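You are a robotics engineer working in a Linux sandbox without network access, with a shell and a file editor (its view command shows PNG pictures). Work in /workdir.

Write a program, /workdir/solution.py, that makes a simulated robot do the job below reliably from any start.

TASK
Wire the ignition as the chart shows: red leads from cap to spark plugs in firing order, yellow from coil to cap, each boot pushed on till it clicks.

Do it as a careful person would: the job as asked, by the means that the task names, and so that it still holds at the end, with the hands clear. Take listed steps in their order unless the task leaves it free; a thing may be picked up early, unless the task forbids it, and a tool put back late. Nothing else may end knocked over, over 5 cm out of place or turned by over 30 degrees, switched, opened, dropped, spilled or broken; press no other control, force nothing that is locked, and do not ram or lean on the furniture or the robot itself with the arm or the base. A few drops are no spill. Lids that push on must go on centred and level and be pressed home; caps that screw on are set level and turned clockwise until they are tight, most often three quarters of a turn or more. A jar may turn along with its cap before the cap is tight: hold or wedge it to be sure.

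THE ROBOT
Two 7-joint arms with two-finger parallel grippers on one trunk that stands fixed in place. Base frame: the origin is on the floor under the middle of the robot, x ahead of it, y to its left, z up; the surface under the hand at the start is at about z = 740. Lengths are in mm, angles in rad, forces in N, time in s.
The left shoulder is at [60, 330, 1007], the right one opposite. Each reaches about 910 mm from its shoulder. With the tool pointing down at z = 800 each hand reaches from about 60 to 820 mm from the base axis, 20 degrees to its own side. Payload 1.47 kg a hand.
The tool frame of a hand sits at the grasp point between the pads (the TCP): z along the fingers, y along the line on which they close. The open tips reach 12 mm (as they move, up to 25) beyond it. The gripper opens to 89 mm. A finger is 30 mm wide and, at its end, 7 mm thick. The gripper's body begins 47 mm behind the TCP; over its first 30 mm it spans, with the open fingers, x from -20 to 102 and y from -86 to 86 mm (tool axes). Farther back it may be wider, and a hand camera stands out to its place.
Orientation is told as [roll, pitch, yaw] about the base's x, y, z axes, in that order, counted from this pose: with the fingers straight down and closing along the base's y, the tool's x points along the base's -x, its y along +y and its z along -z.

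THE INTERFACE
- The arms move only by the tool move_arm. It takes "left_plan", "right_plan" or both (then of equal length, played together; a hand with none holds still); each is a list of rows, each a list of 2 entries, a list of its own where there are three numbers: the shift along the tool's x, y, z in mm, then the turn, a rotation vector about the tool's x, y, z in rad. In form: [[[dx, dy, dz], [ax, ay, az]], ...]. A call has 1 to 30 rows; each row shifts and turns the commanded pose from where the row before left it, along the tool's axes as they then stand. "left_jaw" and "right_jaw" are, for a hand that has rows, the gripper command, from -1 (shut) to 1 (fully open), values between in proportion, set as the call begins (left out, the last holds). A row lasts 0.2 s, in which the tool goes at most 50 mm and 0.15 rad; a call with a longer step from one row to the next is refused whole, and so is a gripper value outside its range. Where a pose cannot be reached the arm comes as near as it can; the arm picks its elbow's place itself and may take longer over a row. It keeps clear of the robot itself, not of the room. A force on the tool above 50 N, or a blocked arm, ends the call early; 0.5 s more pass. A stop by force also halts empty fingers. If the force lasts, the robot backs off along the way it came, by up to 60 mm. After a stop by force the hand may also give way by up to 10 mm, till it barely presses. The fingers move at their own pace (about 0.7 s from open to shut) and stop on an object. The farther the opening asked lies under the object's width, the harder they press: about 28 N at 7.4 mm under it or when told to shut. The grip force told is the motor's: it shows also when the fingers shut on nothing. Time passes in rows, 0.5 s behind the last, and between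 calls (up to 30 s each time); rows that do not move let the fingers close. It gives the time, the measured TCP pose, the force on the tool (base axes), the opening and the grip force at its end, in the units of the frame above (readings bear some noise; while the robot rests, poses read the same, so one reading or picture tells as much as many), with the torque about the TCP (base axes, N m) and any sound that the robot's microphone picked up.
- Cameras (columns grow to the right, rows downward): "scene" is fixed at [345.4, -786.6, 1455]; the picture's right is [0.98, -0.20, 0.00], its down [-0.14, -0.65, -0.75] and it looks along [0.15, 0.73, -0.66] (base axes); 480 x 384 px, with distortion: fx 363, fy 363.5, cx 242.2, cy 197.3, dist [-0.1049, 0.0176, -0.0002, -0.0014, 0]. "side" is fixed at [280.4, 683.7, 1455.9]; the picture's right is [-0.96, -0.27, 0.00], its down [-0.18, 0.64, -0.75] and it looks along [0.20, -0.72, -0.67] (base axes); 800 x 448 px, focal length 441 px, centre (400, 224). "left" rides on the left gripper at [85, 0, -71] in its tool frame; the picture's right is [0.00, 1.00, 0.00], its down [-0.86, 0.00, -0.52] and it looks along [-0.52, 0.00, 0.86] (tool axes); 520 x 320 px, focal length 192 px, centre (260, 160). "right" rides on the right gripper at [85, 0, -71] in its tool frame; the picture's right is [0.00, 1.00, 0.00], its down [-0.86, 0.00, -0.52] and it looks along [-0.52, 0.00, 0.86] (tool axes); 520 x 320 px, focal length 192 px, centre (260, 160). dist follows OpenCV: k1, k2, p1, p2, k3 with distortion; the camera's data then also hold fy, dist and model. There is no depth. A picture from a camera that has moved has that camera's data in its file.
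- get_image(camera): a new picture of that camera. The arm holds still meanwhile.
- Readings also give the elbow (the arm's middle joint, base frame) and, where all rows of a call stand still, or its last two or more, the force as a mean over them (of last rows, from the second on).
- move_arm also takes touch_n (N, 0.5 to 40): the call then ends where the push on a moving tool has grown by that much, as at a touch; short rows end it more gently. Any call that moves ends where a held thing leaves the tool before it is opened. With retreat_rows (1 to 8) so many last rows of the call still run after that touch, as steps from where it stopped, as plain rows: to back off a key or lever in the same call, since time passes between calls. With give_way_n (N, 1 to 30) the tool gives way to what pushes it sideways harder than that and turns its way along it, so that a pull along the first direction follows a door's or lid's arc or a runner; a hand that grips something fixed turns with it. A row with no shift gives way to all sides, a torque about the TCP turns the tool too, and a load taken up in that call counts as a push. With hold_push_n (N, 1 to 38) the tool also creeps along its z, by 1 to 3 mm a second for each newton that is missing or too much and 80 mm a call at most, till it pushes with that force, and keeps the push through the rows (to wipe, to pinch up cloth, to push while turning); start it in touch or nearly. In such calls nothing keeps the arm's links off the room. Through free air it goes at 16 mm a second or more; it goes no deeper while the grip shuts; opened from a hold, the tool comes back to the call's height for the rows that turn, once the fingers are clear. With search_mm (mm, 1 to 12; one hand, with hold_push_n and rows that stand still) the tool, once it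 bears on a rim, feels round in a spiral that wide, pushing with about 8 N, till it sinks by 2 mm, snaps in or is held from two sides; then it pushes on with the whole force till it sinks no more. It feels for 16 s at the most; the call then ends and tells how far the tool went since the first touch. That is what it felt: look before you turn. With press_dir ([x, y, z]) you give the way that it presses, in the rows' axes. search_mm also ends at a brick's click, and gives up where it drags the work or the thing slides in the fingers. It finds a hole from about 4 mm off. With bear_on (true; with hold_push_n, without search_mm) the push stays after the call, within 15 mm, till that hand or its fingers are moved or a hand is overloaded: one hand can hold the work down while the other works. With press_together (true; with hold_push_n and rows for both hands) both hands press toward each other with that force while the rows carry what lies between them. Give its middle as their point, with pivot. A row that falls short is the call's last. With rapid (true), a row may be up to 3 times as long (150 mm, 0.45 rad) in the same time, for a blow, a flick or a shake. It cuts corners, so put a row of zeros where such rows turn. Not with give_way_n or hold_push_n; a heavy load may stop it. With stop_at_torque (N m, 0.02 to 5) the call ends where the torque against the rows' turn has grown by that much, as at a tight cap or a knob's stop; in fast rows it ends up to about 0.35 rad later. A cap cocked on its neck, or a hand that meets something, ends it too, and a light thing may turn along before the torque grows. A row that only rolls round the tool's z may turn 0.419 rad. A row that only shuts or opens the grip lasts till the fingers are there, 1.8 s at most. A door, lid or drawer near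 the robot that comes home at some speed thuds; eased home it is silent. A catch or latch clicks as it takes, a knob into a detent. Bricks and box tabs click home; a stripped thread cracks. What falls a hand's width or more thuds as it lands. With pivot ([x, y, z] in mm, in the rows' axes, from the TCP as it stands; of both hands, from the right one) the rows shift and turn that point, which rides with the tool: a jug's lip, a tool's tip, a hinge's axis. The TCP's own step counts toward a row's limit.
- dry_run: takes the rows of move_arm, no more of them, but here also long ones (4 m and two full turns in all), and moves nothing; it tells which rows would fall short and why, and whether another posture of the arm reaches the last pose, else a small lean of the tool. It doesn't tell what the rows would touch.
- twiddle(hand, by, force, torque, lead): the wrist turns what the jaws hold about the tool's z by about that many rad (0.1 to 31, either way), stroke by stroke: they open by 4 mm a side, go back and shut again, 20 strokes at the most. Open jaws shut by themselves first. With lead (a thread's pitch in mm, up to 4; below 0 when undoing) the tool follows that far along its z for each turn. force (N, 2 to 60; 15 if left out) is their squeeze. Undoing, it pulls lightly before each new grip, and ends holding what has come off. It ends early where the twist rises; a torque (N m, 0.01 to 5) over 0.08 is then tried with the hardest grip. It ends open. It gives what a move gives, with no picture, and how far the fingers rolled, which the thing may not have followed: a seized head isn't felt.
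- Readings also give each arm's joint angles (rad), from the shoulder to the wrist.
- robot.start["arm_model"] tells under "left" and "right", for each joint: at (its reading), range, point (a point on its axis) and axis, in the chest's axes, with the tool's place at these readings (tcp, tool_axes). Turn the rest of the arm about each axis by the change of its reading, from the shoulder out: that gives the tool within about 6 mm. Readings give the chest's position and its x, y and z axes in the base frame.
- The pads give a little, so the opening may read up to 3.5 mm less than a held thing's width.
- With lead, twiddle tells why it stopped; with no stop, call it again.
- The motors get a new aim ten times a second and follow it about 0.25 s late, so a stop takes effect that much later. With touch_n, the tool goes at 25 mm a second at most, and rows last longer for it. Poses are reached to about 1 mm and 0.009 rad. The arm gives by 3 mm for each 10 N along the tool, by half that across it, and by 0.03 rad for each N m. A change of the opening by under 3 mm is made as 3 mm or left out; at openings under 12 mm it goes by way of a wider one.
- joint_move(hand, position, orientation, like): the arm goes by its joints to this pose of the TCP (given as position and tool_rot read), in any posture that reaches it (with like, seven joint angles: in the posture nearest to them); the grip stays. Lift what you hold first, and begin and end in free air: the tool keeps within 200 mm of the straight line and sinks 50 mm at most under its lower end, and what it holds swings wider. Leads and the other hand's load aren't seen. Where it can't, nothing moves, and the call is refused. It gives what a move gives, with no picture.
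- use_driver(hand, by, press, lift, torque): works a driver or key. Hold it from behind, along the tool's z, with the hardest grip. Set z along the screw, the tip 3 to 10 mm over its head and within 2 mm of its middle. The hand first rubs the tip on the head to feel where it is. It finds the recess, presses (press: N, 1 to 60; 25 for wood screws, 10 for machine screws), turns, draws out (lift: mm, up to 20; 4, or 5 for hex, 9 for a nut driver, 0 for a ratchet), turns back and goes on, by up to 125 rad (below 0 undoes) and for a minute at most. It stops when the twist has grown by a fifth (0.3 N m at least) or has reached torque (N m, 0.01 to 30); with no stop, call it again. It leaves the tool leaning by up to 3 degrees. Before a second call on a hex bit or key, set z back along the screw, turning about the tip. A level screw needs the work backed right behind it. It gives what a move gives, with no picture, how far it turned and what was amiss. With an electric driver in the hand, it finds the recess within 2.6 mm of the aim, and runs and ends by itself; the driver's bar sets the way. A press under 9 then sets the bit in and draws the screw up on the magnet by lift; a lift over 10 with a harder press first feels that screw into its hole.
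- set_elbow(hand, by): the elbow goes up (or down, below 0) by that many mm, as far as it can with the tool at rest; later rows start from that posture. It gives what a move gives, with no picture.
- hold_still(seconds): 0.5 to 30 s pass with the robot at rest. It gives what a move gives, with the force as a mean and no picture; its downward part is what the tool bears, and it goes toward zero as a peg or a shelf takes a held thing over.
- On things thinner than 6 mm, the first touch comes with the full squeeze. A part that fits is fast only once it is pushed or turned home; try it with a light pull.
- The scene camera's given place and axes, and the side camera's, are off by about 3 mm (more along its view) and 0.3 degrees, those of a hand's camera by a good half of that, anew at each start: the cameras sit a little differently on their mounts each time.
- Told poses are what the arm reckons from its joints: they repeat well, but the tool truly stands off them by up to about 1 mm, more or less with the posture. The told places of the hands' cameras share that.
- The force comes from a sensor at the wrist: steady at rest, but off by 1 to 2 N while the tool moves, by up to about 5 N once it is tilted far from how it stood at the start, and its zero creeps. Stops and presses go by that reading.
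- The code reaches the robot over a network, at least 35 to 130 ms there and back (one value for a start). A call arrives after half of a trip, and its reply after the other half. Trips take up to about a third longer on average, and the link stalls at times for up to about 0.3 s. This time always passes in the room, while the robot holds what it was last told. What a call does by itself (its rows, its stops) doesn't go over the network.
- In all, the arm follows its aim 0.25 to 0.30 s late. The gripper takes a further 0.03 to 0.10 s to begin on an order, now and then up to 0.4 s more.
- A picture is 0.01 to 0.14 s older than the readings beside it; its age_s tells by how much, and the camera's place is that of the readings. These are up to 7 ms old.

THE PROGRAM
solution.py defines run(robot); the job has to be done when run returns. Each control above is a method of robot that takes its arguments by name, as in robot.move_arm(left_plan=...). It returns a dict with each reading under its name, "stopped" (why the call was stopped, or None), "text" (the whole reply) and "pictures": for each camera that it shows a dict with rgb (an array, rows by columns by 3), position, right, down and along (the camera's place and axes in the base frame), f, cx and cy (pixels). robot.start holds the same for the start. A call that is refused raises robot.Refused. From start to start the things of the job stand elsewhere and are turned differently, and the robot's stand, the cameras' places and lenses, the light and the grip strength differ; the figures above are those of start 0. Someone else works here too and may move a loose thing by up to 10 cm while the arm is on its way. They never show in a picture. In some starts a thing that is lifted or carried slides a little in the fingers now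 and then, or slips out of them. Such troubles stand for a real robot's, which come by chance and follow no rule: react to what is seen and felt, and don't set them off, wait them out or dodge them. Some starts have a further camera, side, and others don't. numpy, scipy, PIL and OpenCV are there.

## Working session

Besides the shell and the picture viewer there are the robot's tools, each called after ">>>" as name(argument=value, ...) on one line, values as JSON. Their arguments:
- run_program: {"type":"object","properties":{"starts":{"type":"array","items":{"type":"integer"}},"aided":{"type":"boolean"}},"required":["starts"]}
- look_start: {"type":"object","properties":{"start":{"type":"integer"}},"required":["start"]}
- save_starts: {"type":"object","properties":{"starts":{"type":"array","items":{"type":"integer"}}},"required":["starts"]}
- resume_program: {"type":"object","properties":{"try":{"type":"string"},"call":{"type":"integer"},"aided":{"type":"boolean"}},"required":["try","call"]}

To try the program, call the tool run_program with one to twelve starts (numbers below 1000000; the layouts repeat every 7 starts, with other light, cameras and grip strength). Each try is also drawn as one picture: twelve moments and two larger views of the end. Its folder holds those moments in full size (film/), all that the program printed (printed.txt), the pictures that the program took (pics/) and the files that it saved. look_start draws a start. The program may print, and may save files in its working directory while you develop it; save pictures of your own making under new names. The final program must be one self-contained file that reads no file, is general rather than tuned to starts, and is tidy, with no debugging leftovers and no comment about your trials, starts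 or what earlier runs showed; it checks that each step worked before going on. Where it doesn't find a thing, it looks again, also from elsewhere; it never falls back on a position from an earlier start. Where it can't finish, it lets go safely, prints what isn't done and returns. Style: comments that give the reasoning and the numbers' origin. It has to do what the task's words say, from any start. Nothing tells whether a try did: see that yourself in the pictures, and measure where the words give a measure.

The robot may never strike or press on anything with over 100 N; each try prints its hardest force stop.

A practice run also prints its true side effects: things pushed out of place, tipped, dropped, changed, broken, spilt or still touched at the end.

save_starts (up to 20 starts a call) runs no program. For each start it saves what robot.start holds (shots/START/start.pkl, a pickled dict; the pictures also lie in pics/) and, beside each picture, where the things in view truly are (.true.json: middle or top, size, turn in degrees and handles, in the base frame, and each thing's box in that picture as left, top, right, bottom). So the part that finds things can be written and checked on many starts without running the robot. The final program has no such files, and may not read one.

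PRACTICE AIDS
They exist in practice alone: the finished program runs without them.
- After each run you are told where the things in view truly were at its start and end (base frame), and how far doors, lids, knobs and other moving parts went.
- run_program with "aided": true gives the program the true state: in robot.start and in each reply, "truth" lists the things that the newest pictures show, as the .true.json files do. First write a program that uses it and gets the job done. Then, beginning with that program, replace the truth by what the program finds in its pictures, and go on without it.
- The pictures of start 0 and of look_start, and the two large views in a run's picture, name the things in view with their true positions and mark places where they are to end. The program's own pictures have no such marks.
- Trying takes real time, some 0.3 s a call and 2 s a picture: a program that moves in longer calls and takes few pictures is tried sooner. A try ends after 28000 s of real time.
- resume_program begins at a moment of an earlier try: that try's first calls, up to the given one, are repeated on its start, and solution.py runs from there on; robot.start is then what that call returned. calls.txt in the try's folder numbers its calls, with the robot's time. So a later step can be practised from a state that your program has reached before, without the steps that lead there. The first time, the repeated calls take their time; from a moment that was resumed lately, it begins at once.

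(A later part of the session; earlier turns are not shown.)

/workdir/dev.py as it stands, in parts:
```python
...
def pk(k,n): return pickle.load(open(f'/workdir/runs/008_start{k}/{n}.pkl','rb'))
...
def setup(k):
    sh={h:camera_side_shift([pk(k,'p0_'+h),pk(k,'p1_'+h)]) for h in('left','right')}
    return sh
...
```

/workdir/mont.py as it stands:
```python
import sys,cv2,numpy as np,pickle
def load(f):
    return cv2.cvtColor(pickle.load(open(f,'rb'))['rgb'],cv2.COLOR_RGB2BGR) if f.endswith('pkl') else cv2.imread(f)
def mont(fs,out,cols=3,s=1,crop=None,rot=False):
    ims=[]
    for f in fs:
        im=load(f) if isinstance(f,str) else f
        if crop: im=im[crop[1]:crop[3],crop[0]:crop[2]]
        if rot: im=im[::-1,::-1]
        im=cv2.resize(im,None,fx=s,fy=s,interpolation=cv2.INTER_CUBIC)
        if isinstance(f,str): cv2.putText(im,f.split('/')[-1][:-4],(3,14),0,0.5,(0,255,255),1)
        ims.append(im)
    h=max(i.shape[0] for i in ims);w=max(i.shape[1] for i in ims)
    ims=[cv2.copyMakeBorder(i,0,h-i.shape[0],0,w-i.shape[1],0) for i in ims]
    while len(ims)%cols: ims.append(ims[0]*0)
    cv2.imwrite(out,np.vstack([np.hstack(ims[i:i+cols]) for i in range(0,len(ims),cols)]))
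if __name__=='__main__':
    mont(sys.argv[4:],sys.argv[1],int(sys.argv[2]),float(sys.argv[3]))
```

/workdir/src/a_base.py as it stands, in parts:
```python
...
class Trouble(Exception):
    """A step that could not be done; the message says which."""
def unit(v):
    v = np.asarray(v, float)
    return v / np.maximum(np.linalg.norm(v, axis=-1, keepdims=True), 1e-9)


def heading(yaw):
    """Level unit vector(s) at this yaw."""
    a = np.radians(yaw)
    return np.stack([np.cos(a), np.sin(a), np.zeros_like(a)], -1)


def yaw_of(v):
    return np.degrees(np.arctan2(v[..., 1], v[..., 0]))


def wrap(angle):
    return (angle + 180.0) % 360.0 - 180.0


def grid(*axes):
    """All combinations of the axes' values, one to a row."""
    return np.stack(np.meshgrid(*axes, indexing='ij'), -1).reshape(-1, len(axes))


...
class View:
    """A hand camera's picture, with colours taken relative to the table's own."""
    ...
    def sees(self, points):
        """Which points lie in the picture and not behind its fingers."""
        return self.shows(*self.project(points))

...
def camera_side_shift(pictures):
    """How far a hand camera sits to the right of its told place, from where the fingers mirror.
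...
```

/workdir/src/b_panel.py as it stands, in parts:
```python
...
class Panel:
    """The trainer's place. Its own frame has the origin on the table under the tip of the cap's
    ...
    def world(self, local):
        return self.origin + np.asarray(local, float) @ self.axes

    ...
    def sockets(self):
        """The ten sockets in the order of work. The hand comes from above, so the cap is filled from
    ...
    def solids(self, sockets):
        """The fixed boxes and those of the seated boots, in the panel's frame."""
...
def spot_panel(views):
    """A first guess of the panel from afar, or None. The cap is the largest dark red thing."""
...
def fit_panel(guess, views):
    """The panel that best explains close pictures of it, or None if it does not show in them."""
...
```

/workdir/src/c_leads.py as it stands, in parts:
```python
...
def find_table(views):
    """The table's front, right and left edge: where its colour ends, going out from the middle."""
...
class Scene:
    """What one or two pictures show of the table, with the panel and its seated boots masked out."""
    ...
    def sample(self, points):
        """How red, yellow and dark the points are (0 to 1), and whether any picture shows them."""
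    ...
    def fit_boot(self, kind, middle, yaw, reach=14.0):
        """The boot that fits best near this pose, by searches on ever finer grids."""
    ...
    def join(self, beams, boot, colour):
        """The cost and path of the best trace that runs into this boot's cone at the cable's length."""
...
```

View /workdir/v/a.png

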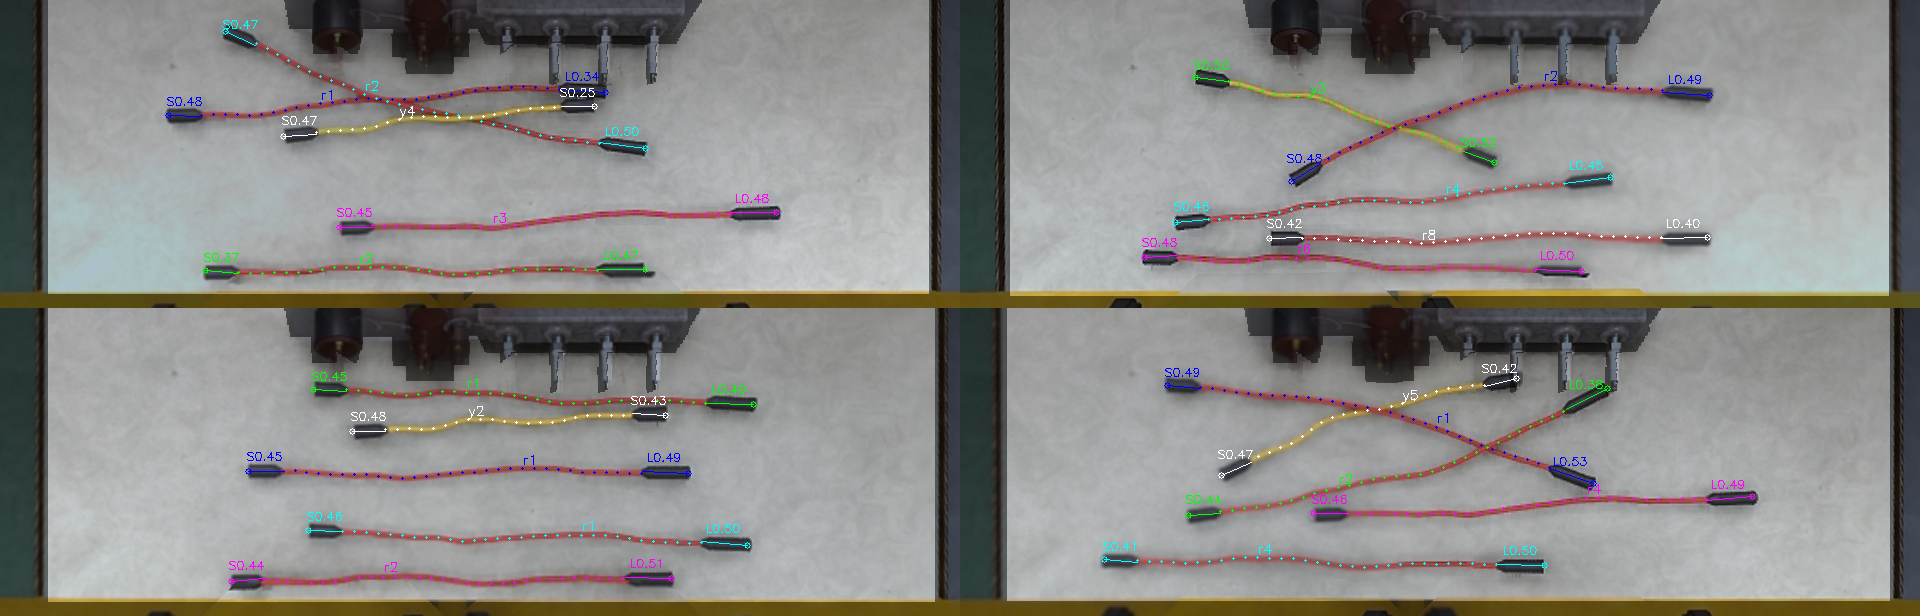

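```bash
cd /workdir; cat > src/d_hands.py <<'E'

# ---------------------------------------------------------------------------------- the hands

# A pose is (x, y, z, yaw, lean) of the TCP. The fingers close on a level line; at lean 0 they point
# down, and a lean swings them forward, toward the yaw, with the camera on top.
SIDE = {'left': 1.0, 'right': -1.0}
OPEN = 30.0                 # 5 mm to spare on each side of a boot, yet slim between its neighbours
FULL_GAP = 88.8
TIP_Z, TIP_HALF = 24.5, 15.0                    # end and half width of a nearly shut finger

# Boxes round the hand at that opening, in the tool's frame: pads, fingers, knuckles (two), body,
# camera, the box under the body, wrist.
HAND_BOXES = np.array([
    [(-15, -22, 10), (15, 22, 25)], [(-17, -29, -22), (17, 29, 10)], [(-20, -48, -34), (20, 48, -22)],
    [(-22, -62, -47), (22, 62, -34)], [(-38, -62, -170), (38, 62, -47)], [(30, -22, -135), (108, 22, -65)],
    [(-60, -25, -125), (-35, 25, -90)], [(-48, -48, -320), (48, 48, -170)]], float)


def make_pose(position, yaw, lean):
    return np.array([*position, yaw, lean], float)


def moved(pose, shift):
    return pose + np.append(shift, [0, 0])


def tool_axes(pose):
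    return Rotation.from_euler('ZY', [pose[3], -pose[4]], degrees=True).as_matrix() @ np.diag([1.0, -1, -1])


def between(poses, step, turn):
    """Poses along the straight legs through these, the first left out, in steps no larger than given."""
    result = []
    for a, b in zip(poses, poses[1:]):
        count = int(np.ceil(max(np.linalg.norm(b[:3] - a[:3]) / step, np.linalg.norm(b[3:] - a[3:]) / turn, 1)))
        result += list(np.linspace(a, b, count + 1)[1:])
    return result


def looking_at(spot, yaw, height, lean):
    """The pose that has the camera this high over the table and the spot 50 rows over its middle."""
    ahead = height * np.tan(np.radians(lean - 31.0 + 14.5))    # the camera looks 31 degrees under the fingers
    pose = make_pose((*(spot - ahead * heading(yaw))[:2], TABLE_Z + height), yaw, lean)
    return moved(pose, -tool_axes(pose) @ [85.0, 0, -71.0])


class Hands:
    """Moves the two hands through poses and keeps the newest readings."""

    def __init__(self, robot):
        self.robot, self.reply = robot, robot.start
        self.side_shift = {hand: 0.0 for hand in SIDE}
        # The wrists start half a turn from yaw 0, each wound its own way.
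        self.yaw = {'left': -170.0, 'right': 170.0}
        self.heard = []

    def axes(self, hand):
        return Rotation.from_euler('xyz', self.reply[hand + '_tool_rot']).as_matrix() @ np.diag([-1.0, 1, -1])

    def pose(self, hand):
        axes = self.axes(hand)
        yaw = self.yaw[hand] + wrap(yaw_of(axes[:, 1]) + 90 - self.yaw[hand])
        return make_pose(self.reply[hand + '_position'], yaw, np.degrees(np.arctan2(axes[2, 0], -axes[2, 2])))

    def gap(self, hand):
        return self.reply[hand + '_finger_gap']

    def rows(self, hand, poses, step, turn):
        rows, position, axes = [], self.pose(hand)[:3], self.axes(hand)
        for pose in between([self.pose(hand)] + list(poses), step, turn):
            goal = tool_axes(pose)
            rows.append([((pose[:3] - position) @ axes).tolist(), Rotation.from_matrix(axes.T @ goal).as_rotvec().tolist()])
            position, axes = pose[:3], goal
        return rows

    def call(self, **arguments):
        """One move_arm call; tells whether it ran to its end."""
        self.reply = self.robot.move_arm(**arguments)
        if self.reply.get('heard'):
            self.heard.append(str(self.reply['heard']))
        for hand in SIDE:
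            self.yaw[hand] = self.pose(hand)[3]
        return not self.reply['stopped']

    def move_both(self, routes, gap=None, step=45.0, **options):
        """Each hand named goes through its poses; a row turns 7.5 degrees, under the 0.15 rad allowed."""
        plans = {hand: self.rows(hand, poses, step, 7.5) for hand, poses in routes.items()}
        length = max(map(len, plans.values()))
        for first in range(0, length, 20):      # under half a turn a call, so the yaw can be followed
            arguments = dict(options)
            for hand, rows in plans.items():
                arguments[hand + '_plan'] = (rows + [[[0, 0, 0], [0, 0, 0]]] * (length - len(rows)))[first:first + 20]
                if gap is not None:
                    arguments[hand + '_jaw'] = 2 * gap / FULL_GAP - 1
            if not self.call(**arguments):
                return False
        return True

    def move(self, hand, *poses, **options):
        return self.move_both({hand: poses}, **options)

    def shift(self, hand, shift, **options):
        return self.move(hand, moved(self.pose(hand), shift), **options)

    def set_gap(self, hand, gap):
        self.call(**{hand + '_plan': [[[0, 0, 0], [0, 0, 0]]], hand + '_jaw': 2 * gap / FULL_GAP - 1})

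    def can_reach(self, hand, poses):
        try:
            return 'fall short' not in self.robot.dry_run(**{hand + '_plan': self.rows(hand, poses, 400.0, 40.0)})['text']
        except self.robot.Refused:
            return False

    def picture(self, hand):
        return self.robot.get_image(camera=hand)['pictures'][hand]

    def view(self, hand):
        return View(self.picture(hand), self.side_shift[hand])

E
cat > src/e_plan.py <<'E'

# ---------------------------------------------------------------------------------- planning

@dataclass(eq=False)
class Grip:
    spot: np.ndarray        # the point of the lead that comes between the pads
    yaw: float
    lean: float
    boot: Boot = None       # None for a grip on the cable
    slanted: bool = False   # come in along the fingers, not from straight above

    @property
    def pose(self):
        """The fingers' lowest corner (at lean 0, their end) stands at the spot, just off the table.
        On the thin cable it has to be right on the table to get under its middle."""
        a = np.radians(self.lean)
        ahead = TIP_Z * np.sin(a) - TIP_HALF * np.cos(a) * (self.lean > 0)
        height = TIP_Z * np.cos(a) + TIP_HALF * np.sin(a) + (1.5 if self.boot else 0.0)
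        return make_pose((*(self.spot - ahead * heading(self.yaw))[:2], TABLE_Z + height), self.yaw, self.lean)

    def above(self, height):
        way = -tool_axes(self.pose)[:, 2] if self.slanted else UP
        return moved(self.pose, way * height / way[2])

    @property
    def lookout(self):
        return looking_at(self.spot, self.yaw, 270.0, 25.0)

    @property
    def route(self):
        return [self.lookout, self.above(100.0 - 50 * self.slanted), self.pose]

    @property
    def footprint(self):
        """Where the open fingers come lower than a boot's top."""
        back = 15.0 if self.lean == 0 else 22.0 + 20 * self.slanted
        places = grid(np.linspace(-back, 15.0 if self.lean == 0 else 10.0, 7), np.linspace(-21, 21, 8))
        return self.spot + places[:, :1] * heading(self.yaw) + places[:, 1:] * heading(self.yaw + 90)


# How a boot is held for pushing on: the lean, and how far behind the mouth the fingers' corner is.
# The pads must stay behind the part that takes the terminal. On the cap they must lean enough to
# pass under the next tower; on a plug there is room to lean less.
WORK_GRIP = {'short': (58.0, 27.5), 'long': (45.0, 36.0)}


def work_grip(boot):
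    lean, behind = WORK_GRIP[boot.kind]
    return Grip(boot.mouth - behind * heading(boot.yaw), boot.yaw, lean, boot)


class Planner:
    """Knows from one survey what is in the way, and how to drag a lead to a better place."""

    def __init__(self, scene, leads, panel, sockets):
        self.leads, self.panel, self.table = leads, panel, scene.table
        self.solid = panel.world(np.vstack([
            grid(*[np.linspace(a, b, int((b - a) / 12) + 2) for a, b in zip(low, high)]) for low, high in panel.solids(sockets)]))
        # Colour that belongs to no loose lead is the loop of a finished one.
        spots = grid(np.arange(self.table[0], scene.far, 4.0), np.arange(self.table[1], self.table[2], 4.0), [TABLE_Z + 5])
        shown = scene.sample(spots)
        self.loops = spots[np.maximum(shown['red'], shown['yellow']) > 0.45]
        for lead in leads:
            self.loops = self.loops[cKDTree(self.body(lead)[:, :2]).query(self.loops[:, :2])[0] > 10]

    @staticmethod
    def body(lead):
        """Points that outline a lead on the table."""
        marks = grid(np.linspace(-0.42, 0.45, 9), [-6.0, 0.0, 6.0])
        return np.vstack([lead.path] + [boot.middle + marks[:, :1] * BOOT_LENGTH[boot.kind] * heading(boot.yaw)
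                                        + marks[:, 1:] * heading(boot.yaw + 90) for boot in lead.boots])

    def others(self, lead):
        points = [self.body(other) for other in self.leads if other is not lead]
        return cKDTree(np.vstack(points + [self.loops, np.full((1, 3), 1e4)])[:, :2])

    def hits_panel(self, poses):
        for pose in between([poses[0]] + list(poses), 20.0, 10.0):
            local = (self.solid[np.linalg.norm(self.solid - pose[:3], axis=1) < 330] - pose[:3]) @ tool_axes(pose)
            if np.any(np.all((local[:, None] > HAND_BOXES[:, 0] - 5) & (local[:, None] < HAND_BOXES[:, 1] + 5), -1)):
                return True
        return False

    def is_free(self, grip, lead):
        room = self.others(lead).query(grip.footprint[:, :2])[0].min()
        return room > CABLE_RADIUS + 2 and grip.spot[0] > self.table[0] + 5 and not self.hits_panel(grip.route)

    def astray(self, kind, places):
        """How far boots at these places are from where they can wait for their turn.

        Finished leads hang in front of the cap and the plugs, so short boots wait to the left of the cap
        and long ones to the right of the last plug. The hand needs 75 mm before the terminals. Long
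        boots keep 60 mm from the front edge, as they roll about when their other end is carried."""
        x, y, _ = np.moveaxis(self.panel.local(places), -1, 0)
        front, right, left = self.table
        sideways = 110 - y if kind == 'short' else y + 355
        inward = np.minimum(x + 75, np.maximum(x - 20, 330 - y))
        edges = [front + (25 if kind == 'short' else 60) - places[..., 0], right + 30 - places[..., 1], places[..., 1] - left + 30]
        return np.maximum(sideways, 0) + 2 * np.maximum(inward, 0) + 2 * sum(np.maximum(edge, 0) for edge in edges)

    def disorder(self, lead, both=True):
        """How far a lead's boots are astray; of the yellow one, till its turn, only the better end counts."""
        values = [self.astray(boot.kind, boot.middle) for boot in lead.boots]
        return sum(values) if both else min(values)

    def drag_grips(self, lead):
        """Grips to drag a lead by, each with a price for being the less sure hold."""
        for boot in lead.boots:
            grip = work_grip(boot)
            yield grip, 0.0
            middle = boot.middle + 4 * heading(boot.yaw)
            for turn in (0, 180):
                yield Grip(middle, wrap(boot.yaw + turn), 0.0, boot), 0.0
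            yield Grip(middle - 4 * heading(boot.yaw), wrap(boot.yaw + 180), 55.0, boot, True), 8.0
        # A lone boot's trace is only sure near that boot.
        for i in range(4, len(lead.path) - 4 if len(lead.boots) == 2 else 20, 3):
            for turn in (0, 180):
                yield Grip(lead.path[i], float(wrap(yaw_of(lead.path[i + 2] - lead.path[i - 2]) + turn)), 0.0), 25.0

    def outcome(self, lead, grip, goals, both):
        """The cost of the lie that a lead would take if gripped so and dragged to each of the goals,
        and the turn that would leave a gripped boot in line with its cable.

        A boot at or near the grip rides along. A farther one stays until the cable to it is straight and
        then trails toward the hand."""
        others, index = self.others(lead), np.argmin(np.linalg.norm(lead.path - grip.spot, axis=1))
        ends = [(boot.kind, boot.middle, boot.yaw) for boot in lead.boots]
        if len(ends) == 1:
            ends.append((None, lead.path[-1], 0.0))
        places, yaws, slack, turn = [], [], 0.0, np.zeros(len(goals))
        for (kind, middle, yaw), steps in zip(ends, (index, len(lead.path) - 1 - index)):
            span, was = (middle - goals) * [1, 1, 0], np.linalg.norm((middle - grip.spot)[:2])
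            distance = np.linalg.norm(span, axis=1)
            if steps * Scene.STEP < 60:
                places.append(middle + (goals - grip.spot) * [1, 1, 0])
                yaws.append(np.full(len(goals), yaw))
            else:
                pull = np.maximum(distance - max(was, steps * Scene.STEP), 0)
                places.append(middle - pull[:, None] * unit(span))
                yaws.append(np.where(pull > 30, yaw_of(span), yaw))
                slack = slack + np.maximum(was - distance, 0)
        if grip.boot and len(goals) > 1:
            held = lead.boots.index(grip.boot)
            turn = np.clip(wrap(yaw_of(places[held] - places[1 - held]) - grip.boot.yaw), -100, 100)
            yaws[held] = yaws[held] + turn

        astray, crowding = [], 0.0
        for (kind, _, _), place, yaw in zip(ends, places, yaws):
            if kind:
                astray.append(self.astray(kind, place))
                beside = place[:, None] + np.array([-16, 0, 16])[:, None] * heading(yaw + 90)[:, None]
                crowding = crowding + 2.5 * np.maximum(20 - others.query(beside[..., :2])[0].min(1), 0)
        cable = np.concatenate([np.linspace(goals, place, 20, axis=1) for place in places], axis=1)
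        for boot in (boot for other in self.leads if other is not lead for boot in other.boots):
            crowding = crowding + 0.7 * np.maximum(35 - np.linalg.norm((cable - boot.middle)[..., :2], axis=-1).min(1), 0)
        return (np.sum(astray, 0) if both else np.min(astray, 0)) + crowding * (1.0 if both else 0.3) + 0.15 * slack, turn

    def drags(self, lead, both, stuck=None, anchor=None):
        """The best drag for each grip on this lead as (gain, grip, goal, turn).

        stuck is a boot that has to move in any case; anchor is the socket that holds the other end."""
        front, right, left = self.table
        places = grid(np.arange(front + 40, self.panel.origin[0], 12.0), np.arange(right + 40, left - 30, 20.0), [TABLE_Z])
        for grip, price in self.drag_grips(lead):
            way = np.linalg.norm((places - grip.spot)[:, :2], axis=1)
            usable = (way > 25) & (way < 420)
            from_stuck = 0.0 if stuck is None else np.linalg.norm(grip.spot - stuck.middle)
            if anchor is not None:      # the bend out of the seated boot takes up some 90 mm of cable
                spare = CABLE_LENGTH[lead.colour] - np.linalg.norm(grip.spot - lead.boots[0].middle) - 40
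                usable &= np.linalg.norm(places - anchor.tip + 70 * self.panel.axes[0], axis=1) < spare
            if usable.sum() > 1:
                goals = places[usable]
                costs, turns = self.outcome(lead, grip, goals, both)
                gains = self.outcome(lead, grip, grip.spot[None], both)[0] - costs - 0.04 * way[usable] - price
                if stuck is not None:
                    gains += np.minimum(way[usable], 60) * (1.5 if from_stuck < 90 else 0.5)
                best = np.argmax(gains)
                yield gains[best], grip, goals[best], turns[best]


def drag_route(pose, shift, turn):
    """From a grip low out of its corner, over the other boots (19 mm high) and down again."""
    end = pose + [*shift[:2], 0, turn, 0]
    return [moved(pose, 6 * UP), moved(pose + (end - pose) / 3, 28 * UP), moved(end, 28 * UP), moved(end, 2 * UP)]

E
cat > src/f_job.py <<'E'

# ---------------------------------------------------------------------------------- the job

def parked(hand):
    """Out of the other hand's way and over nothing."""
    return make_pose((330, 420 * SIDE[hand], 1000), 0, 30)


def other_hand(hand):
    return 'right' if hand == 'left' else 'left'


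class Job:
    MAX_ROUNDS = 60         # ten boots and a few drags, with ample room for second tries
    STAND_OFF = 70.0        # the carried boot is checked this far before its terminal

    def __init__(self, robot):
        self.hands = Hands(robot)
        self.panel = self.table = None
        self.sockets, self.leads = [], []
        self.free_end = {}              # socket -> where the boot meant for it was last seen
        self.failures = 0               # in a row; they vary the viewpoint and the choices

    # ------------------------------------------------------------------ looking

    def find_panel(self):
        """Spots the panel from above, then fits it in two close pictures from each hand."""
        hands = self.hands
        for x, y, lean in ((370, 170, 42), (400, 260, 48), (340, 120, 34), (420, 330, 38)):
            hands.move_both({hand: [make_pose((x, y * side, 1090), 0, lean)] for hand, side in SIDE.items()}, gap=OPEN)
            far = [hands.view(hand) for hand in SIDE]
            guess = spot_panel(far)
            if guess is None:
                continue
            self.table, views = find_table(far), []
            # Before the coil and the cap for the left hand, before the plugs for the right.
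            for hand, ys in (('left', (65, -15)), ('right', (-115, -195))):
                hands.move(other_hand(hand), parked(other_hand(hand)))
                pictures = []
                for spot, lean in (((-105, ys[0], 175), 45), ((-90, ys[1], 115), 60)):
                    hands.move(hand, make_pose(guess.world(spot), guess.yaw, lean))
                    pictures.append(hands.picture(hand))
                hands.side_shift[hand] = camera_side_shift(pictures)
                views += [View(picture, hands.side_shift[hand]) for picture in pictures]
                hands.shift(hand, 110 * UP)
            self.panel = fit_panel(guess, views)
            if self.panel is not None:
                self.panel.origin[2] = TABLE_Z          # it stands on the table; the fit's height was slack only
                self.sockets = self.panel.sockets()
                return
        raise Trouble('the trainer was not found')

    def survey(self):
        """Looks down on the whole table with both hands; after a failure, from somewhere else."""
        x, y = ((355, 170), (375, 260), (340, 130), (385, 210))[self.failures % 4]
        self.hands.move_both({hand: [make_pose((x, y * side, 1090), 0, 22)] for hand, side in SIDE.items()}, gap=OPEN)
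        scene = Scene([self.hands.view(hand) for hand in SIDE], self.panel, self.sockets, self.table)
        loose = {colour: sum(s.colour == colour and not s.filled and not s.mate.filled for s in self.sockets) // 2
                 for colour in CABLE_LENGTH}
        self.leads = scene.find_leads(loose, self.leads)
        return Planner(scene, self.leads, self.panel, self.sockets)

    def look_again(self, grip, lead, hand):
        """The grip as a close picture shows it. The lead may have been moved since the survey."""
        scene = Scene([self.hands.view(hand)], self.panel, self.sockets, self.table)
        if grip.boot is None:
            steps = grid(np.arange(-6, 6.1, 0.5), [-10.0, -5, 0, 5, 10])
            lines = (grip.spot + steps[:, :1] * heading(grip.yaw + 90))[:, None] + heading(grip.yaw + steps[:, 1:]) * np.arange(-16, 17, 4)[:, None]
            cover = scene.sample(lines)[lead.colour].mean(1)
            if cover.max() < 0.7:
                raise Trouble('the cable is no longer where it was')
            across, turn = steps[cover > 0.95 * cover.max()].mean(0)
            return Grip(grip.spot + across * heading(grip.yaw + 90), grip.yaw + turn, grip.lean)
        old = grip.boot
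        boot = scene.fit_boot(old.kind, old.middle, old.yaw, reach=8.0)
        if boot.fit < min(0.3, 0.8 * old.fit) or boot.cable[lead.colour] < 0.4 * old.cable[lead.colour]:
            raise Trouble('the boot is no longer where it was')
        along = (grip.spot - old.middle) @ heading(old.yaw)
        return Grip(boot.middle + along * heading(boot.yaw), grip.yaw + wrap(boot.yaw - old.yaw), grip.lean, boot, grip.slanted)

    def mouth_ahead(self, hand, grip):
        """How far ahead of the TCP the held boot's mouth shows, if its axis is still at the grip's height."""
        view, pose = self.hands.view(hand), self.hands.pose(hand)
        top = TABLE_Z + 2 * BOOT_RADIUS[grip.boot.kind] - grip.pose[2]
        places = grid(np.arange(20, 80, 0.25), np.linspace(-3, 3, 5))
        line = pose[:3] + top * UP + places[:, :1] * heading(pose[3]) + places[:, 1:] * heading(pose[3] + 90)
        brightness = np.minimum(view.at(view.rgb, line)[:, 0], 0.9).reshape(-1, 5).mean(1)
        edge = np.argmax(np.convolve(brightness, [1] * 8 + [-1] * 8, 'valid')) + 7.5
        return 20 + 0.25 * edge

    # ------------------------------------------------------------------ handling

    def take(self, hand, grip, lead):
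        """Looks closely, comes down round the lead and shuts the fingers. Gives the grip as made."""
        hands = self.hands
        if not hands.move_both({hand: [grip.lookout], other_hand(hand): [parked(other_hand(hand))]}, gap=OPEN):
            raise Trouble('the arm was stopped on its way')
        grip = self.look_again(grip, lead, hand)
        if not hands.move(hand, grip.route[1], grip.above(24.0), step=30.0):
            raise Trouble('the arm was stopped on its way down')
        hands.move(hand, grip.pose, step=5.0, touch_n=8)
        if hands.pose(hand)[2] > grip.pose[2] + 2.5:
            hands.move(hand, grip.route[1])
            raise Trouble('a finger landed on something')
        hands.set_gap(hand, 0)
        # The rubber gives: a boot reads 13 to 19 mm, a cable about 5.
        if not (10 < hands.gap(hand) < 21.5 if grip.boot else 2 < hands.gap(hand) < 9):
            hands.set_gap(hand, OPEN)
            hands.move(hand, grip.route[1])
            raise Trouble('the fingers did not shut on the lead alone')
        return grip

    def let_go(self, hand):
        self.hands.set_gap(hand, OPEN)
        self.hands.shift(hand, 140 * UP)

    def drag(self, hand, grip, lead, goal, turn):
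        grip = self.take(hand, grip, lead)
        arrived = self.hands.move(hand, *drag_route(self.hands.pose(hand), goal - grip.spot, turn), step=20.0)
        self.let_go(hand)
        if not arrived:
            raise Trouble('the drag was cut short: ' + self.hands.reply['stopped'].__str__())

    def carry_route(self, pose, grip, socket, ahead):
        """From the grip at this pose up, round to the socket's line, and down to STAND_OFF before it."""
        rise = socket.tip[2] - TABLE_Z - BOOT_RADIUS[socket.boot]
        place = socket.tip - (ahead + self.STAND_OFF) * self.panel.axes[0]
        stand = make_pose((*place[:2], pose[2] + rise), self.panel.yaw, grip.lean)
        high = max(stand[2], TABLE_Z + 130)         # over the loops of the finished leads
        lifted = pose + (stand - pose) * 0.15
        return [moved(lifted, (high - lifted[2]) * UP), moved(stand, (high - stand[2]) * UP), stand]

    def plug(self, hand, grip, lead, socket):
        hands = self.hands
        grip = self.take(hand, grip, lead)
        start = hands.pose(hand)
        if not hands.shift(hand, 30 * UP, step=12.0):
            raise Trouble('the boot was lost as it was lifted')
        ahead = self.mouth_ahead(hand, grip)
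        expected = (grip.boot.mouth - start[:3]) @ heading(start[3])
        route = self.carry_route(start, grip, socket, expected)
        if not hands.move(hand, *route, step=25.0):
            raise Trouble('the boot was lost on the way')
        later = self.mouth_ahead(hand, grip)
        print('   ahead', round(expected, 1), ahead, later, hands.gap(hand))
        if not self.push_on(hand, socket, moved(route[-1], self.STAND_OFF * self.panel.axes[0])):
            hands.move(hand, *route[::-1], moved(start, 30 * UP), step=25.0)
            hands.move(hand, moved(start, 2 * UP), step=6.0, touch_n=6)
            self.let_go(hand)
            raise Trouble(f'the boot did not go on the {socket.name}')
        socket.filled = True
        self.free_end[socket.mate] = next((boot.middle for boot in lead.boots if np.linalg.norm(boot.middle - grip.boot.middle) > 60), None)
        hands.set_gap(hand, OPEN)
        out = moved(hands.pose(hand), -30 * tool_axes(hands.pose(hand))[:, 2])
        hands.move(hand, out, moved(out, 70 * UP - 40 * self.panel.axes[0]), step=25.0)

    def push_on(self, hand, socket, mouth_at_tip):
        """Pushes the held boot on till it clicks. A first, light push tells the bore from the rim."""
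        hands, inward, depth = self.hands, self.panel.axes[0], BOOT_DEPTH[socket.boot]
        for across, up in ((0, 0), (0, 3), (0, -3), (3, 0), (-3, 0), (0, 6), (0, -6)):
            aim = moved(mouth_at_tip, across * self.panel.axes[1] + up * UP)
            if not hands.move(hand, moved(aim, -10 * inward), step=20.0):
                return False
            sounds = len(hands.heard)
            hands.move(hand, moved(aim, (depth + 6) * inward), step=5.0, touch_n=8)
            sunk = (hands.pose(hand) - aim)[:3] @ inward
            print('   sunk', round(sunk, 1), (hands.pose(hand) - aim).round(1), hands.reply[hand + '_wrist_force'], hands.heard[sounds:])
            if sunk > depth / 2:
                for force in (16, 26):      # the catch takes about 14 N
                    if not any('snap' in sound for sound in hands.heard[sounds:]):
                        hands.shift(hand, 14 * inward, step=4.0, touch_n=force)
                        print('   push', (hands.pose(hand) - aim).round(1), hands.reply[hand + '_wrist_force'], hands.heard[sounds:])
                if any('snap' in sound for sound in hands.heard[sounds:]):
                    return True
            hands.move(hand, moved(aim, -10 * inward), step=8.0)
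        return False

    # ------------------------------------------------------------------ choosing

    def hand_for(self, route, first):
        """A hand that reaches all of these poses, or None."""
        return next((hand for hand in (first, other_hand(first)) if self.hands.can_reach(hand, route)), None)

    def loose_end(self, socket):
        """The lead whose other end is already seated: the lone boot nearest to where it last lay."""
        lone = [lead for lead in self.leads
                if len(lead.boots) == 1 and lead.colour == socket.colour and lead.boots[0].kind == socket.boot]
        last = self.free_end.get(socket)
        return min(lone, default=None, key=lambda lead: lead.cost + (0 if last is None else np.linalg.norm(lead.boots[0].middle - last) / 10))

    def try_drag(self, planner, wishes):
        """Makes the most useful drag that can be made; wishes maps leads to the arguments of drags()."""
        options = [(*option, lead) for lead, wish in wishes.items() for option in planner.drags(lead, *wish)]
        for gain, grip, goal, turn, lead in sorted(options, key=lambda option: -option[0]):
            if gain < 5:
                break
            route = [grip.pose] + drag_route(grip.pose, goal - grip.spot, turn)
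            route.append(moved(route[-1], 140 * UP))
            if planner.is_free(grip, lead) and not planner.hits_panel(route):
                hand = self.hand_for(grip.route + route, 'left' if grip.spot[1] + goal[1] > 0 else 'right')
                if hand:
                    print('drag', hand, lead.colour, round(gain), grip.spot.round(), round(grip.yaw), grip.lean, grip.boot and grip.boot.kind, goal, round(turn))
                    self.drag(hand, grip, lead, goal, turn)
                    return True
        return False

    def try_plug(self, planner, socket, choices):
        for lead, boot in choices:
            grip = work_grip(boot)
            if planner.is_free(grip, lead):
                route = self.carry_route(grip.pose, grip, socket, 40.0)
                route.append(moved(route[-1], (self.STAND_OFF + 40) * self.panel.axes[0]))
                hand = self.hand_for(grip.route + route, 'right' if socket.boot == 'long' else 'left')
                if hand:
                    print('plug', hand, socket.name, boot.middle.round(), round(boot.yaw))
                    self.plug(hand, grip, lead, socket)
                    return True
        return False

    def round(self, socket):
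        """One survey and one deed toward filling this socket."""
        planner = self.survey()
        if socket.mate.filled:
            lead = self.loose_end(socket)
            if lead is None:
                raise Trouble(f'the boot for the {socket.name} is not to be seen')
            if not (self.try_plug(planner, socket, [(lead, lead.boots[0])])
                    or self.try_drag(planner, {lead: (True, lead.boots[0], socket.mate)})):
                raise Trouble(f'the boot for the {socket.name} cannot be gripped')
            return

        # Loose leads are put in order before more loops come to hang over them.
        begun = {s.colour for s in self.sockets if s.filled and not s.mate.filled}
        loose = {lead: (lead.colour in ('red', socket.colour),) for lead in self.leads
                 if len(lead.boots) == 2 or lead.colour not in begun}
        astray = {lead: wish for lead, wish in loose.items() if planner.disorder(lead, *wish) > 35}
        if astray and self.try_drag(planner, astray):
            return
        # The lead nearest the panel goes first, for the same reason; of the yellow one, the inner end.
        choices = sorted(((lead, boot) for lead in loose if len(lead.boots) == 2 and lead.colour == socket.colour
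                          for boot in lead.boots if boot.kind == socket.boot),
                         key=lambda choice: (-choice[0].path[:, 0].mean(), choice[1].middle[1]))
        if not (self.try_plug(planner, socket, choices)
                or self.try_drag(planner, {lead: (True, boot) for lead, boot in choices[::-1]})):
            raise Trouble(f'no lead for the {socket.name} can be gripped')

    def work(self):
        self.find_panel()
        for _ in range(self.MAX_ROUNDS):
            socket = next((socket for socket in self.sockets if not socket.filled), None)
            if socket is None:
                return
            try:
                self.round(socket)
                self.failures = 0
            except Trouble as trouble:
                print('Trying again:', trouble)
                self.failures += 1
                if self.failures > 5:
                    raise
                self.clear_hands()
        raise Trouble('too many tries')

    def clear_hands(self):
        for hand in SIDE:
            if self.hands.pose(hand)[2] < TABLE_Z + 160:
                self.let_go(hand)


def run(robot):
    job = Job(robot)
    try:
        job.work()
    except Trouble as trouble:
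        print('Giving up:', trouble)
    job.clear_hands()
    job.hands.move_both({hand: [parked(hand)] for hand in SIDE})
    for socket in job.sockets:
        if not socket.filled:
            print('Not done: no boot on the', socket.name)
E
cat > src/z_dev.py <<'E'


# ---- development hooks
import builtins, pickle, time
np.set_printoptions(precision=1, suppress=True, linewidth=160)
_log = open('log.txt', 'w'); _n = [0]; _H = [None]
def print(*a):
    builtins.print('%4.0f' % (_H[0].reply['time_s'] if _H[0] else 0), *a, file=_log, flush=True)
    if str(a[0]).startswith(('Trying', 'Giving', 'Not done', 'All')): builtins.print(*a)
_call = Hands.call
def call(self, **k):
    _H[0] = self; ok = _call(self, **k); r = self.reply
    if (r['stopped'] and 'as much as was asked' not in r['stopped']) or r.get('heard'): print('      stop', r['stopped'], r.get('heard'))
    return ok
Hands.call = call
def picture(self, hand):
    r = self.robot.get_image(camera=hand)
    if r.get('truth'):
        T = [t for t in r['truth'] if 'boot' in t['name']]; p = self.pose(hand)
        if T and self.gap(hand) < 22:
            t = min(T, key=lambda t: np.linalg.norm(t['centre'] - p[:3])); d = t['centre'] - p[:3]
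            print('      held', np.array([d @ heading(p[3]), d @ heading(p[3] + 90), d[2]]), 'tilt', t['tilt'])
    return r['pictures'][hand]
Hands.picture = picture
_survey = Job.survey
def survey(self):
    former = self.leads; p = _survey(self); _n[0] += 1
    print('SURVEY', _n[0], ' | '.join(l.colour[0] + '%.0f ' % l.cost + ' '.join('%s(%.0f,%.0f,%.0f)' % (b.kind[0].upper(), *b.middle[:2], b.yaw) for b in l.boots) for l in self.leads))
    return p
Job.survey = survey
_Scene = Scene.find_leads
def find_leads(self, loose, former=()):
    L = _Scene(self, loose, former)
    xs, ys = np.arange(680, 270, -1.4), np.arange(580, -660, -1.4)
    P = grid(xs, ys, [TABLE_Z + 6]).reshape(len(xs), len(ys), 3)
    w = [(v.sees(P) / np.linalg.norm(P - v.position, axis=-1) ** 30)[..., None] for v in self.views]
    im = sum(v.at(v.rgb, P) * b for v, b in zip(self.views, w)) / (sum(w) + 1e-200); im = np.clip(im[..., ::-1] * 160, 0, 255).astype('u1').copy()
    px = lambda p: (int((580 - p[1]) / 1.4), int((680 - p[0]) / 1.4))
    for i, l in enumerate(L):
        c = [(255, 0, 0), (0, 255, 0), (255, 255, 0), (255, 0, 255), (255, 255, 255), (0, 128, 255), (0, 0, 0)][i % 7]
        for p in l.path[::2]: cv2.circle(im, px(p), 1, c, -1)
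        for b in l.boots: cv2.line(im, px(b.rear), px(b.mouth), c, 1); cv2.circle(im, px(b.mouth), 3 + 2 * (b.kind == 'long'), c, 1)
    cv2.putText(im, str(_n[0] + 1), (40, 30), 0, .8, (0, 0, 0), 2); cv2.imwrite('s%02d.jpg' % (_n[0] + 1), im)
    return L
Scene.find_leads = find_leads
_fp = Job.find_panel
def find_panel(self):
    _fp(self); print('panel', self.panel.origin, round(self.panel.yaw, 2), round(self.panel.mark, 1), self.table, self.hands.side_shift)
Job.find_panel = find_panel
E
cat > mk.sh <<'E'
#!/bin/sh
cd /workdir; if [ "$1" = final ]; then cat src/[a-y]_*.py > solution.py; else cat src/[a-z]_*.py > solution.py; fi; python3 -m py_compile solution.py && wc -l solution.py
E
chmod +x mk.sh; ./mk.sh
cat > t4.py <<'E'
from dev import *
class FH:
    def can_reach(s,h,r): return True
for k in range(7):
    sh=setup(k);P=Panel(559.5,25,0,740,22)
    V=[View(pk(k,'survey_'+h),sh[h]) for h in sh]
    J=Job.__new__(Job);J.hands=FH();J.panel=P;J.sockets=P.sockets();J.table=(290,-640,536);J.free_end={}
    S=Scene(V,P,J.sockets,J.table);J.leads=S.find_leads({'red':4,'yellow':1})
    t=time.time();pl=Planner(S,J.leads,P,J.sockets);J.survey=lambda:pl;J.drag=lambda *a:0;J.plug=lambda *a:0
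    print(k,' | '.join(l.colour[0]+' '.join('%s(%.0f,%.0f)'%(b.kind[0].upper(),*b.middle[:2]) for b in l.boots)+' d%.0f'%pl.disorder(l,l.colour=='red') for l in J.leads),len(pl.loops))
    J.round(J.sockets[0]);print('%.1f'%(time.time()-t))
print([s.name for s in J.sockets])
E
python3 t4.py
```

```text
1162 solution.py
0 rL(530,-227) S(526,305) d277 | rS(548,152) L(433,-368) d127 | rL(314,-218) S(324,315) d184 | yS(611,302) S(545,-65) d106 | rS(379,132) L(373,-401) d3 315
drag left yellow 109 [612. 306. 750.] 76 0.0 short [390. 460. 740.] 31
2.2
1 rS(526,354) L(562,-177) d310 | rL(399,-408) S(380,127) d8 | rL(324,-228) S(320,304) d154 | rL(488,-230) S(630,281) d254 | yS(502,201) S(541,-171) d34 437
drag right red 179 [ 324. -232.  749.] -87 0.0 long [ 354. -340.  740.] 0
1.8
2 rL(361,-370) S(363,165) d0 | rS(337,333) L(317,-201) d196 | rS(384,290) L(439,-241) d89 | rS(449,138) L(556,-375) d144 | yS(574,263) S(471,-96) d178 190
drag right red 196 [ 317. -196.  749.] -90 45.0 long [ 402. -320.  740.] 6
2.3
3 rL(322,-260) S(318,272) d126 | yS(539,-262) S(517,111) d90 | rS(464,250) L(463,-283) d47 | rS(385,170) L(369,-362) d0 | rS(572,163) L(554,-370) d313 489
drag right red 160 [ 322. -264.  749.] -92 0.0 long [ 414. -340.  740.] 10
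2.2
4 rS(574,300) L(456,-215) d225 | rS(404,106) L(427,-426) d29 | yS(465,230) S(581,-120) d0 | rL(338,-147) S(343,382) d207 | rS(404,272) L(558,-234) d242 347
drag right red 200 [ 338. -151.  749.] -92 0.0 long [ 354. -340.  740.] 2
1.9
5 rL(329,-346) S(320,187) d42 | yS(496,296) S(596,-61) d24 | rS(415,176) L(436,-355) d0 | rL(365,-369) S(372,163) d0 | rS(448,125) L(598,-381) d238 441
drag right red 222 [ 599. -385.  749.] -83 0.0 long [ 474. -400.  740.] -4
1.2
6 rL(400,-361) S(397,168) d0 | rS(375,304) L(322,-225) d161 | rS(554,118) L(521,-410) d227 | rL(421,-238) S(425,294) d92 | yS(624,-39) S(570,329) d52 423
drag right red 163 [ 322. -220.  749.] -93 45.0 long [ 354. -320.  740.] 1
2.1
['cap tower for plug 4', 'plug 4', 'cap tower for plug 2', 'plug 2', "cap's middle tower", 'cap tower for plug 3', 'plug 3', 'cap tower for plug 1', 'plug 1', 'coil']
```

```bash
cd /workdir; wc -l src/*; cat >> t4.py <<'E'
print(np.unique((pl.loops[:,:2]/[4,200]).round()*[4,200],axis=0,return_counts=True))
E
python3 t4.py | tail -30
```

```text
  126 src/a_base.py
  158 src/b_panel.py
  245 src/c_leads.py
  119 src/d_hands.py
  185 src/e_plan.py
  280 src/f_job.py
   49 src/z_dev.py
 1162 total
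1.9
2 rL(361,-370) S(363,165) d0 | rS(337,333) L(317,-201) d196 | rS(384,290) L(439,-241) d89 | rS(449,138) L(556,-375) d144 | yS(574,263) S(471,-96) d178 190
drag right red 196 [ 317. -196.  749.] -90 45.0 long [ 402. -320.  740.] 6
2.1
3 rL(322,-260) S(318,272) d126 | yS(539,-262) S(517,111) d90 | rS(464,250) L(463,-283) d47 | rS(385,170) L(369,-362) d0 | rS(572,163) L(554,-370) d313 489
drag right red 160 [ 322. -264.  749.] -92 0.0 long [ 414. -340.  740.] 10
2.4
4 rS(574,300) L(456,-215) d225 | rS(404,106) L(427,-426) d29 | yS(465,230) S(581,-120) d0 | rL(338,-147) S(343,382) d207 | rS(404,272) L(558,-234) d242 347
drag right red 200 [ 338. -151.  749.] -92 0.0 long [ 354. -340.  740.] 2
1.8
5 rL(329,-346) S(320,187) d42 | yS(496,296) S(596,-61) d24 | rS(415,176) L(436,-355) d0 | rL(365,-369) S(372,163) d0 | rS(448,125) L(598,-381) d238 441
drag right red 222 [ 599. -385.  749.] -83 0.0 long [ 474. -400.  740.] -4
1.3
6 rL(400,-361) S(397,168) d0 | rS(375,304) L(322,-225) d161 | rS(554,118) L(521,-410) d227 | rL(421,-238) S(425,294) d92 | yS(624,-39) S(570,329) d52 423
drag right red 163 [ 322. -220.  749.] -93 45.0 long [ 354. -320.  740.] 1
2.3
['cap tower for plug 4', 'plug 4', 'cap tower for plug 2', 'plug 2', "cap's middle tower", 'cap tower for plug 3', 'plug 3', 'cap tower for plug 1', 'plug 1', 'coil']
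(array([[ 288., -600.],
       [ 288., -400.],
       [ 288., -200.],
       [ 288.,    0.],
       [ 288.,  200.],
       [ 288.,  400.],
       [ 288.,  600.],
       [ 296., -600.],
       [ 296., -400.],
       [ 296., -200.],
       [ 296.,   -0.],
       [ 296.,  400.],
       [ 296.,  600.]]), array([34, 51, 49, 51, 49, 51,  8,  1, 37, 49, 22, 14,  7]))
```

```bash
cd /workdir; sed -i 's/spots = grid(np.arange(self.table\[0\], scene.far, 4.0)/spots = grid(np.arange(self.table[0] + 12, scene.far, 4.0)/' src/e_plan.py; ./mk.sh
```

```text
1162 solution.py
```

>>> run_program(starts=[2], aided=true)

```text
start 2: the program ran to its end; ended at 246 s after 164 calls; force stops 0; side effects: none; picture: runs/009_start2/film.png
truly, at the start (base frame, mm): red plug lead middle [330.0, 72.0, 745.0]; short boot middle [339.0, 332.0, 750.0], turned 178.0 degrees; long boot middle [321.0, -197.0, 749.0], turned -2.0 degrees; red plug lead middle [364.0, -95.0, 745.0]; short boot middle [364.0, 165.0, 750.0], turned 180.0 degrees; long boot middle [364.0, -364.0, 749.0], turned 0.0 degrees; red plug lead middle [413.0, 31.0, 745.0]; short boot middle [386.0, 289.0, 750.0], turned -174.0 degrees; long boot middle [441.0, -237.0, 749.0], turned 6.0 degrees; red plug lead middle [537.0, -104.0, 747.0]; short boot middle [451.0, 139.0, 750.0], turned -141.0 degrees; long boot middle [557.0, -368.0, 749.0], turned -5.0 degrees; yellow coil lead middle [531.0, 82.0, 745.0]; short boot middle [575.0, 262.0, 750.0], turned 168.0 degrees; short boot middle [473.0, -93.0, 750.0], turned -21.0 degrees
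truly, at the end (base frame, mm): red plug lead middle [375.0, -66.0, 750.0]; short boot middle [340.0, 192.0, 750.0], turned -172.0 degrees; long boot middle [417.0, -331.0, 749.0], turned 7.0 degrees; red plug lead middle [440.0, -119.0, 772.0]; short boot middle [569.0, 11.0, 788.0], turned 19.0 degrees; long boot middle [558.0, -258.0, 802.0], turned -89.0 degrees; red plug lead middle [435.0, -99.0, 761.0]; short boot middle [569.0, 60.0, 810.0], turned 90.0 degrees; long boot middle [449.0, -348.0, 749.0], turned -163.0 degrees; red plug lead middle [493.0, -112.0, 747.0]; short boot middle [490.0, 147.0, 750.0], turned -171.0 degrees; long boot middle [475.0, -380.0, 750.0], turned -19.0 degrees; yellow coil lead middle [506.0, 183.0, 745.0]; short boot middle [508.0, 368.0, 749.0], turned 0.0 degrees; short boot middle [491.0, -2.0, 750.0], turned 172.0 degrees
Trying again: the boot for the plug 4 is not to be seen
Trying again: the boot for the plug 2 cannot be gripped
Trying again: the boot for the plug 2 cannot be gripped
Trying again: the boot for the plug 2 cannot be gripped
Trying again: the boot for the plug 2 cannot be gripped
Trying again: the boot for the plug 2 cannot be gripped
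Trying again: the boot for the plug 2 cannot be gripped
Giving up: the boot for the plug 2 cannot be gripped
Not done: no boot on the plug 2
Not done: no boot on the cap's middle tower
Not done: no boot on the cap tower for plug 3
Not done: no boot on the plug 3
Not done: no boot on the cap tower for plug 1
Not done: no boot on the plug 1
Not done: no boot on the coil
```

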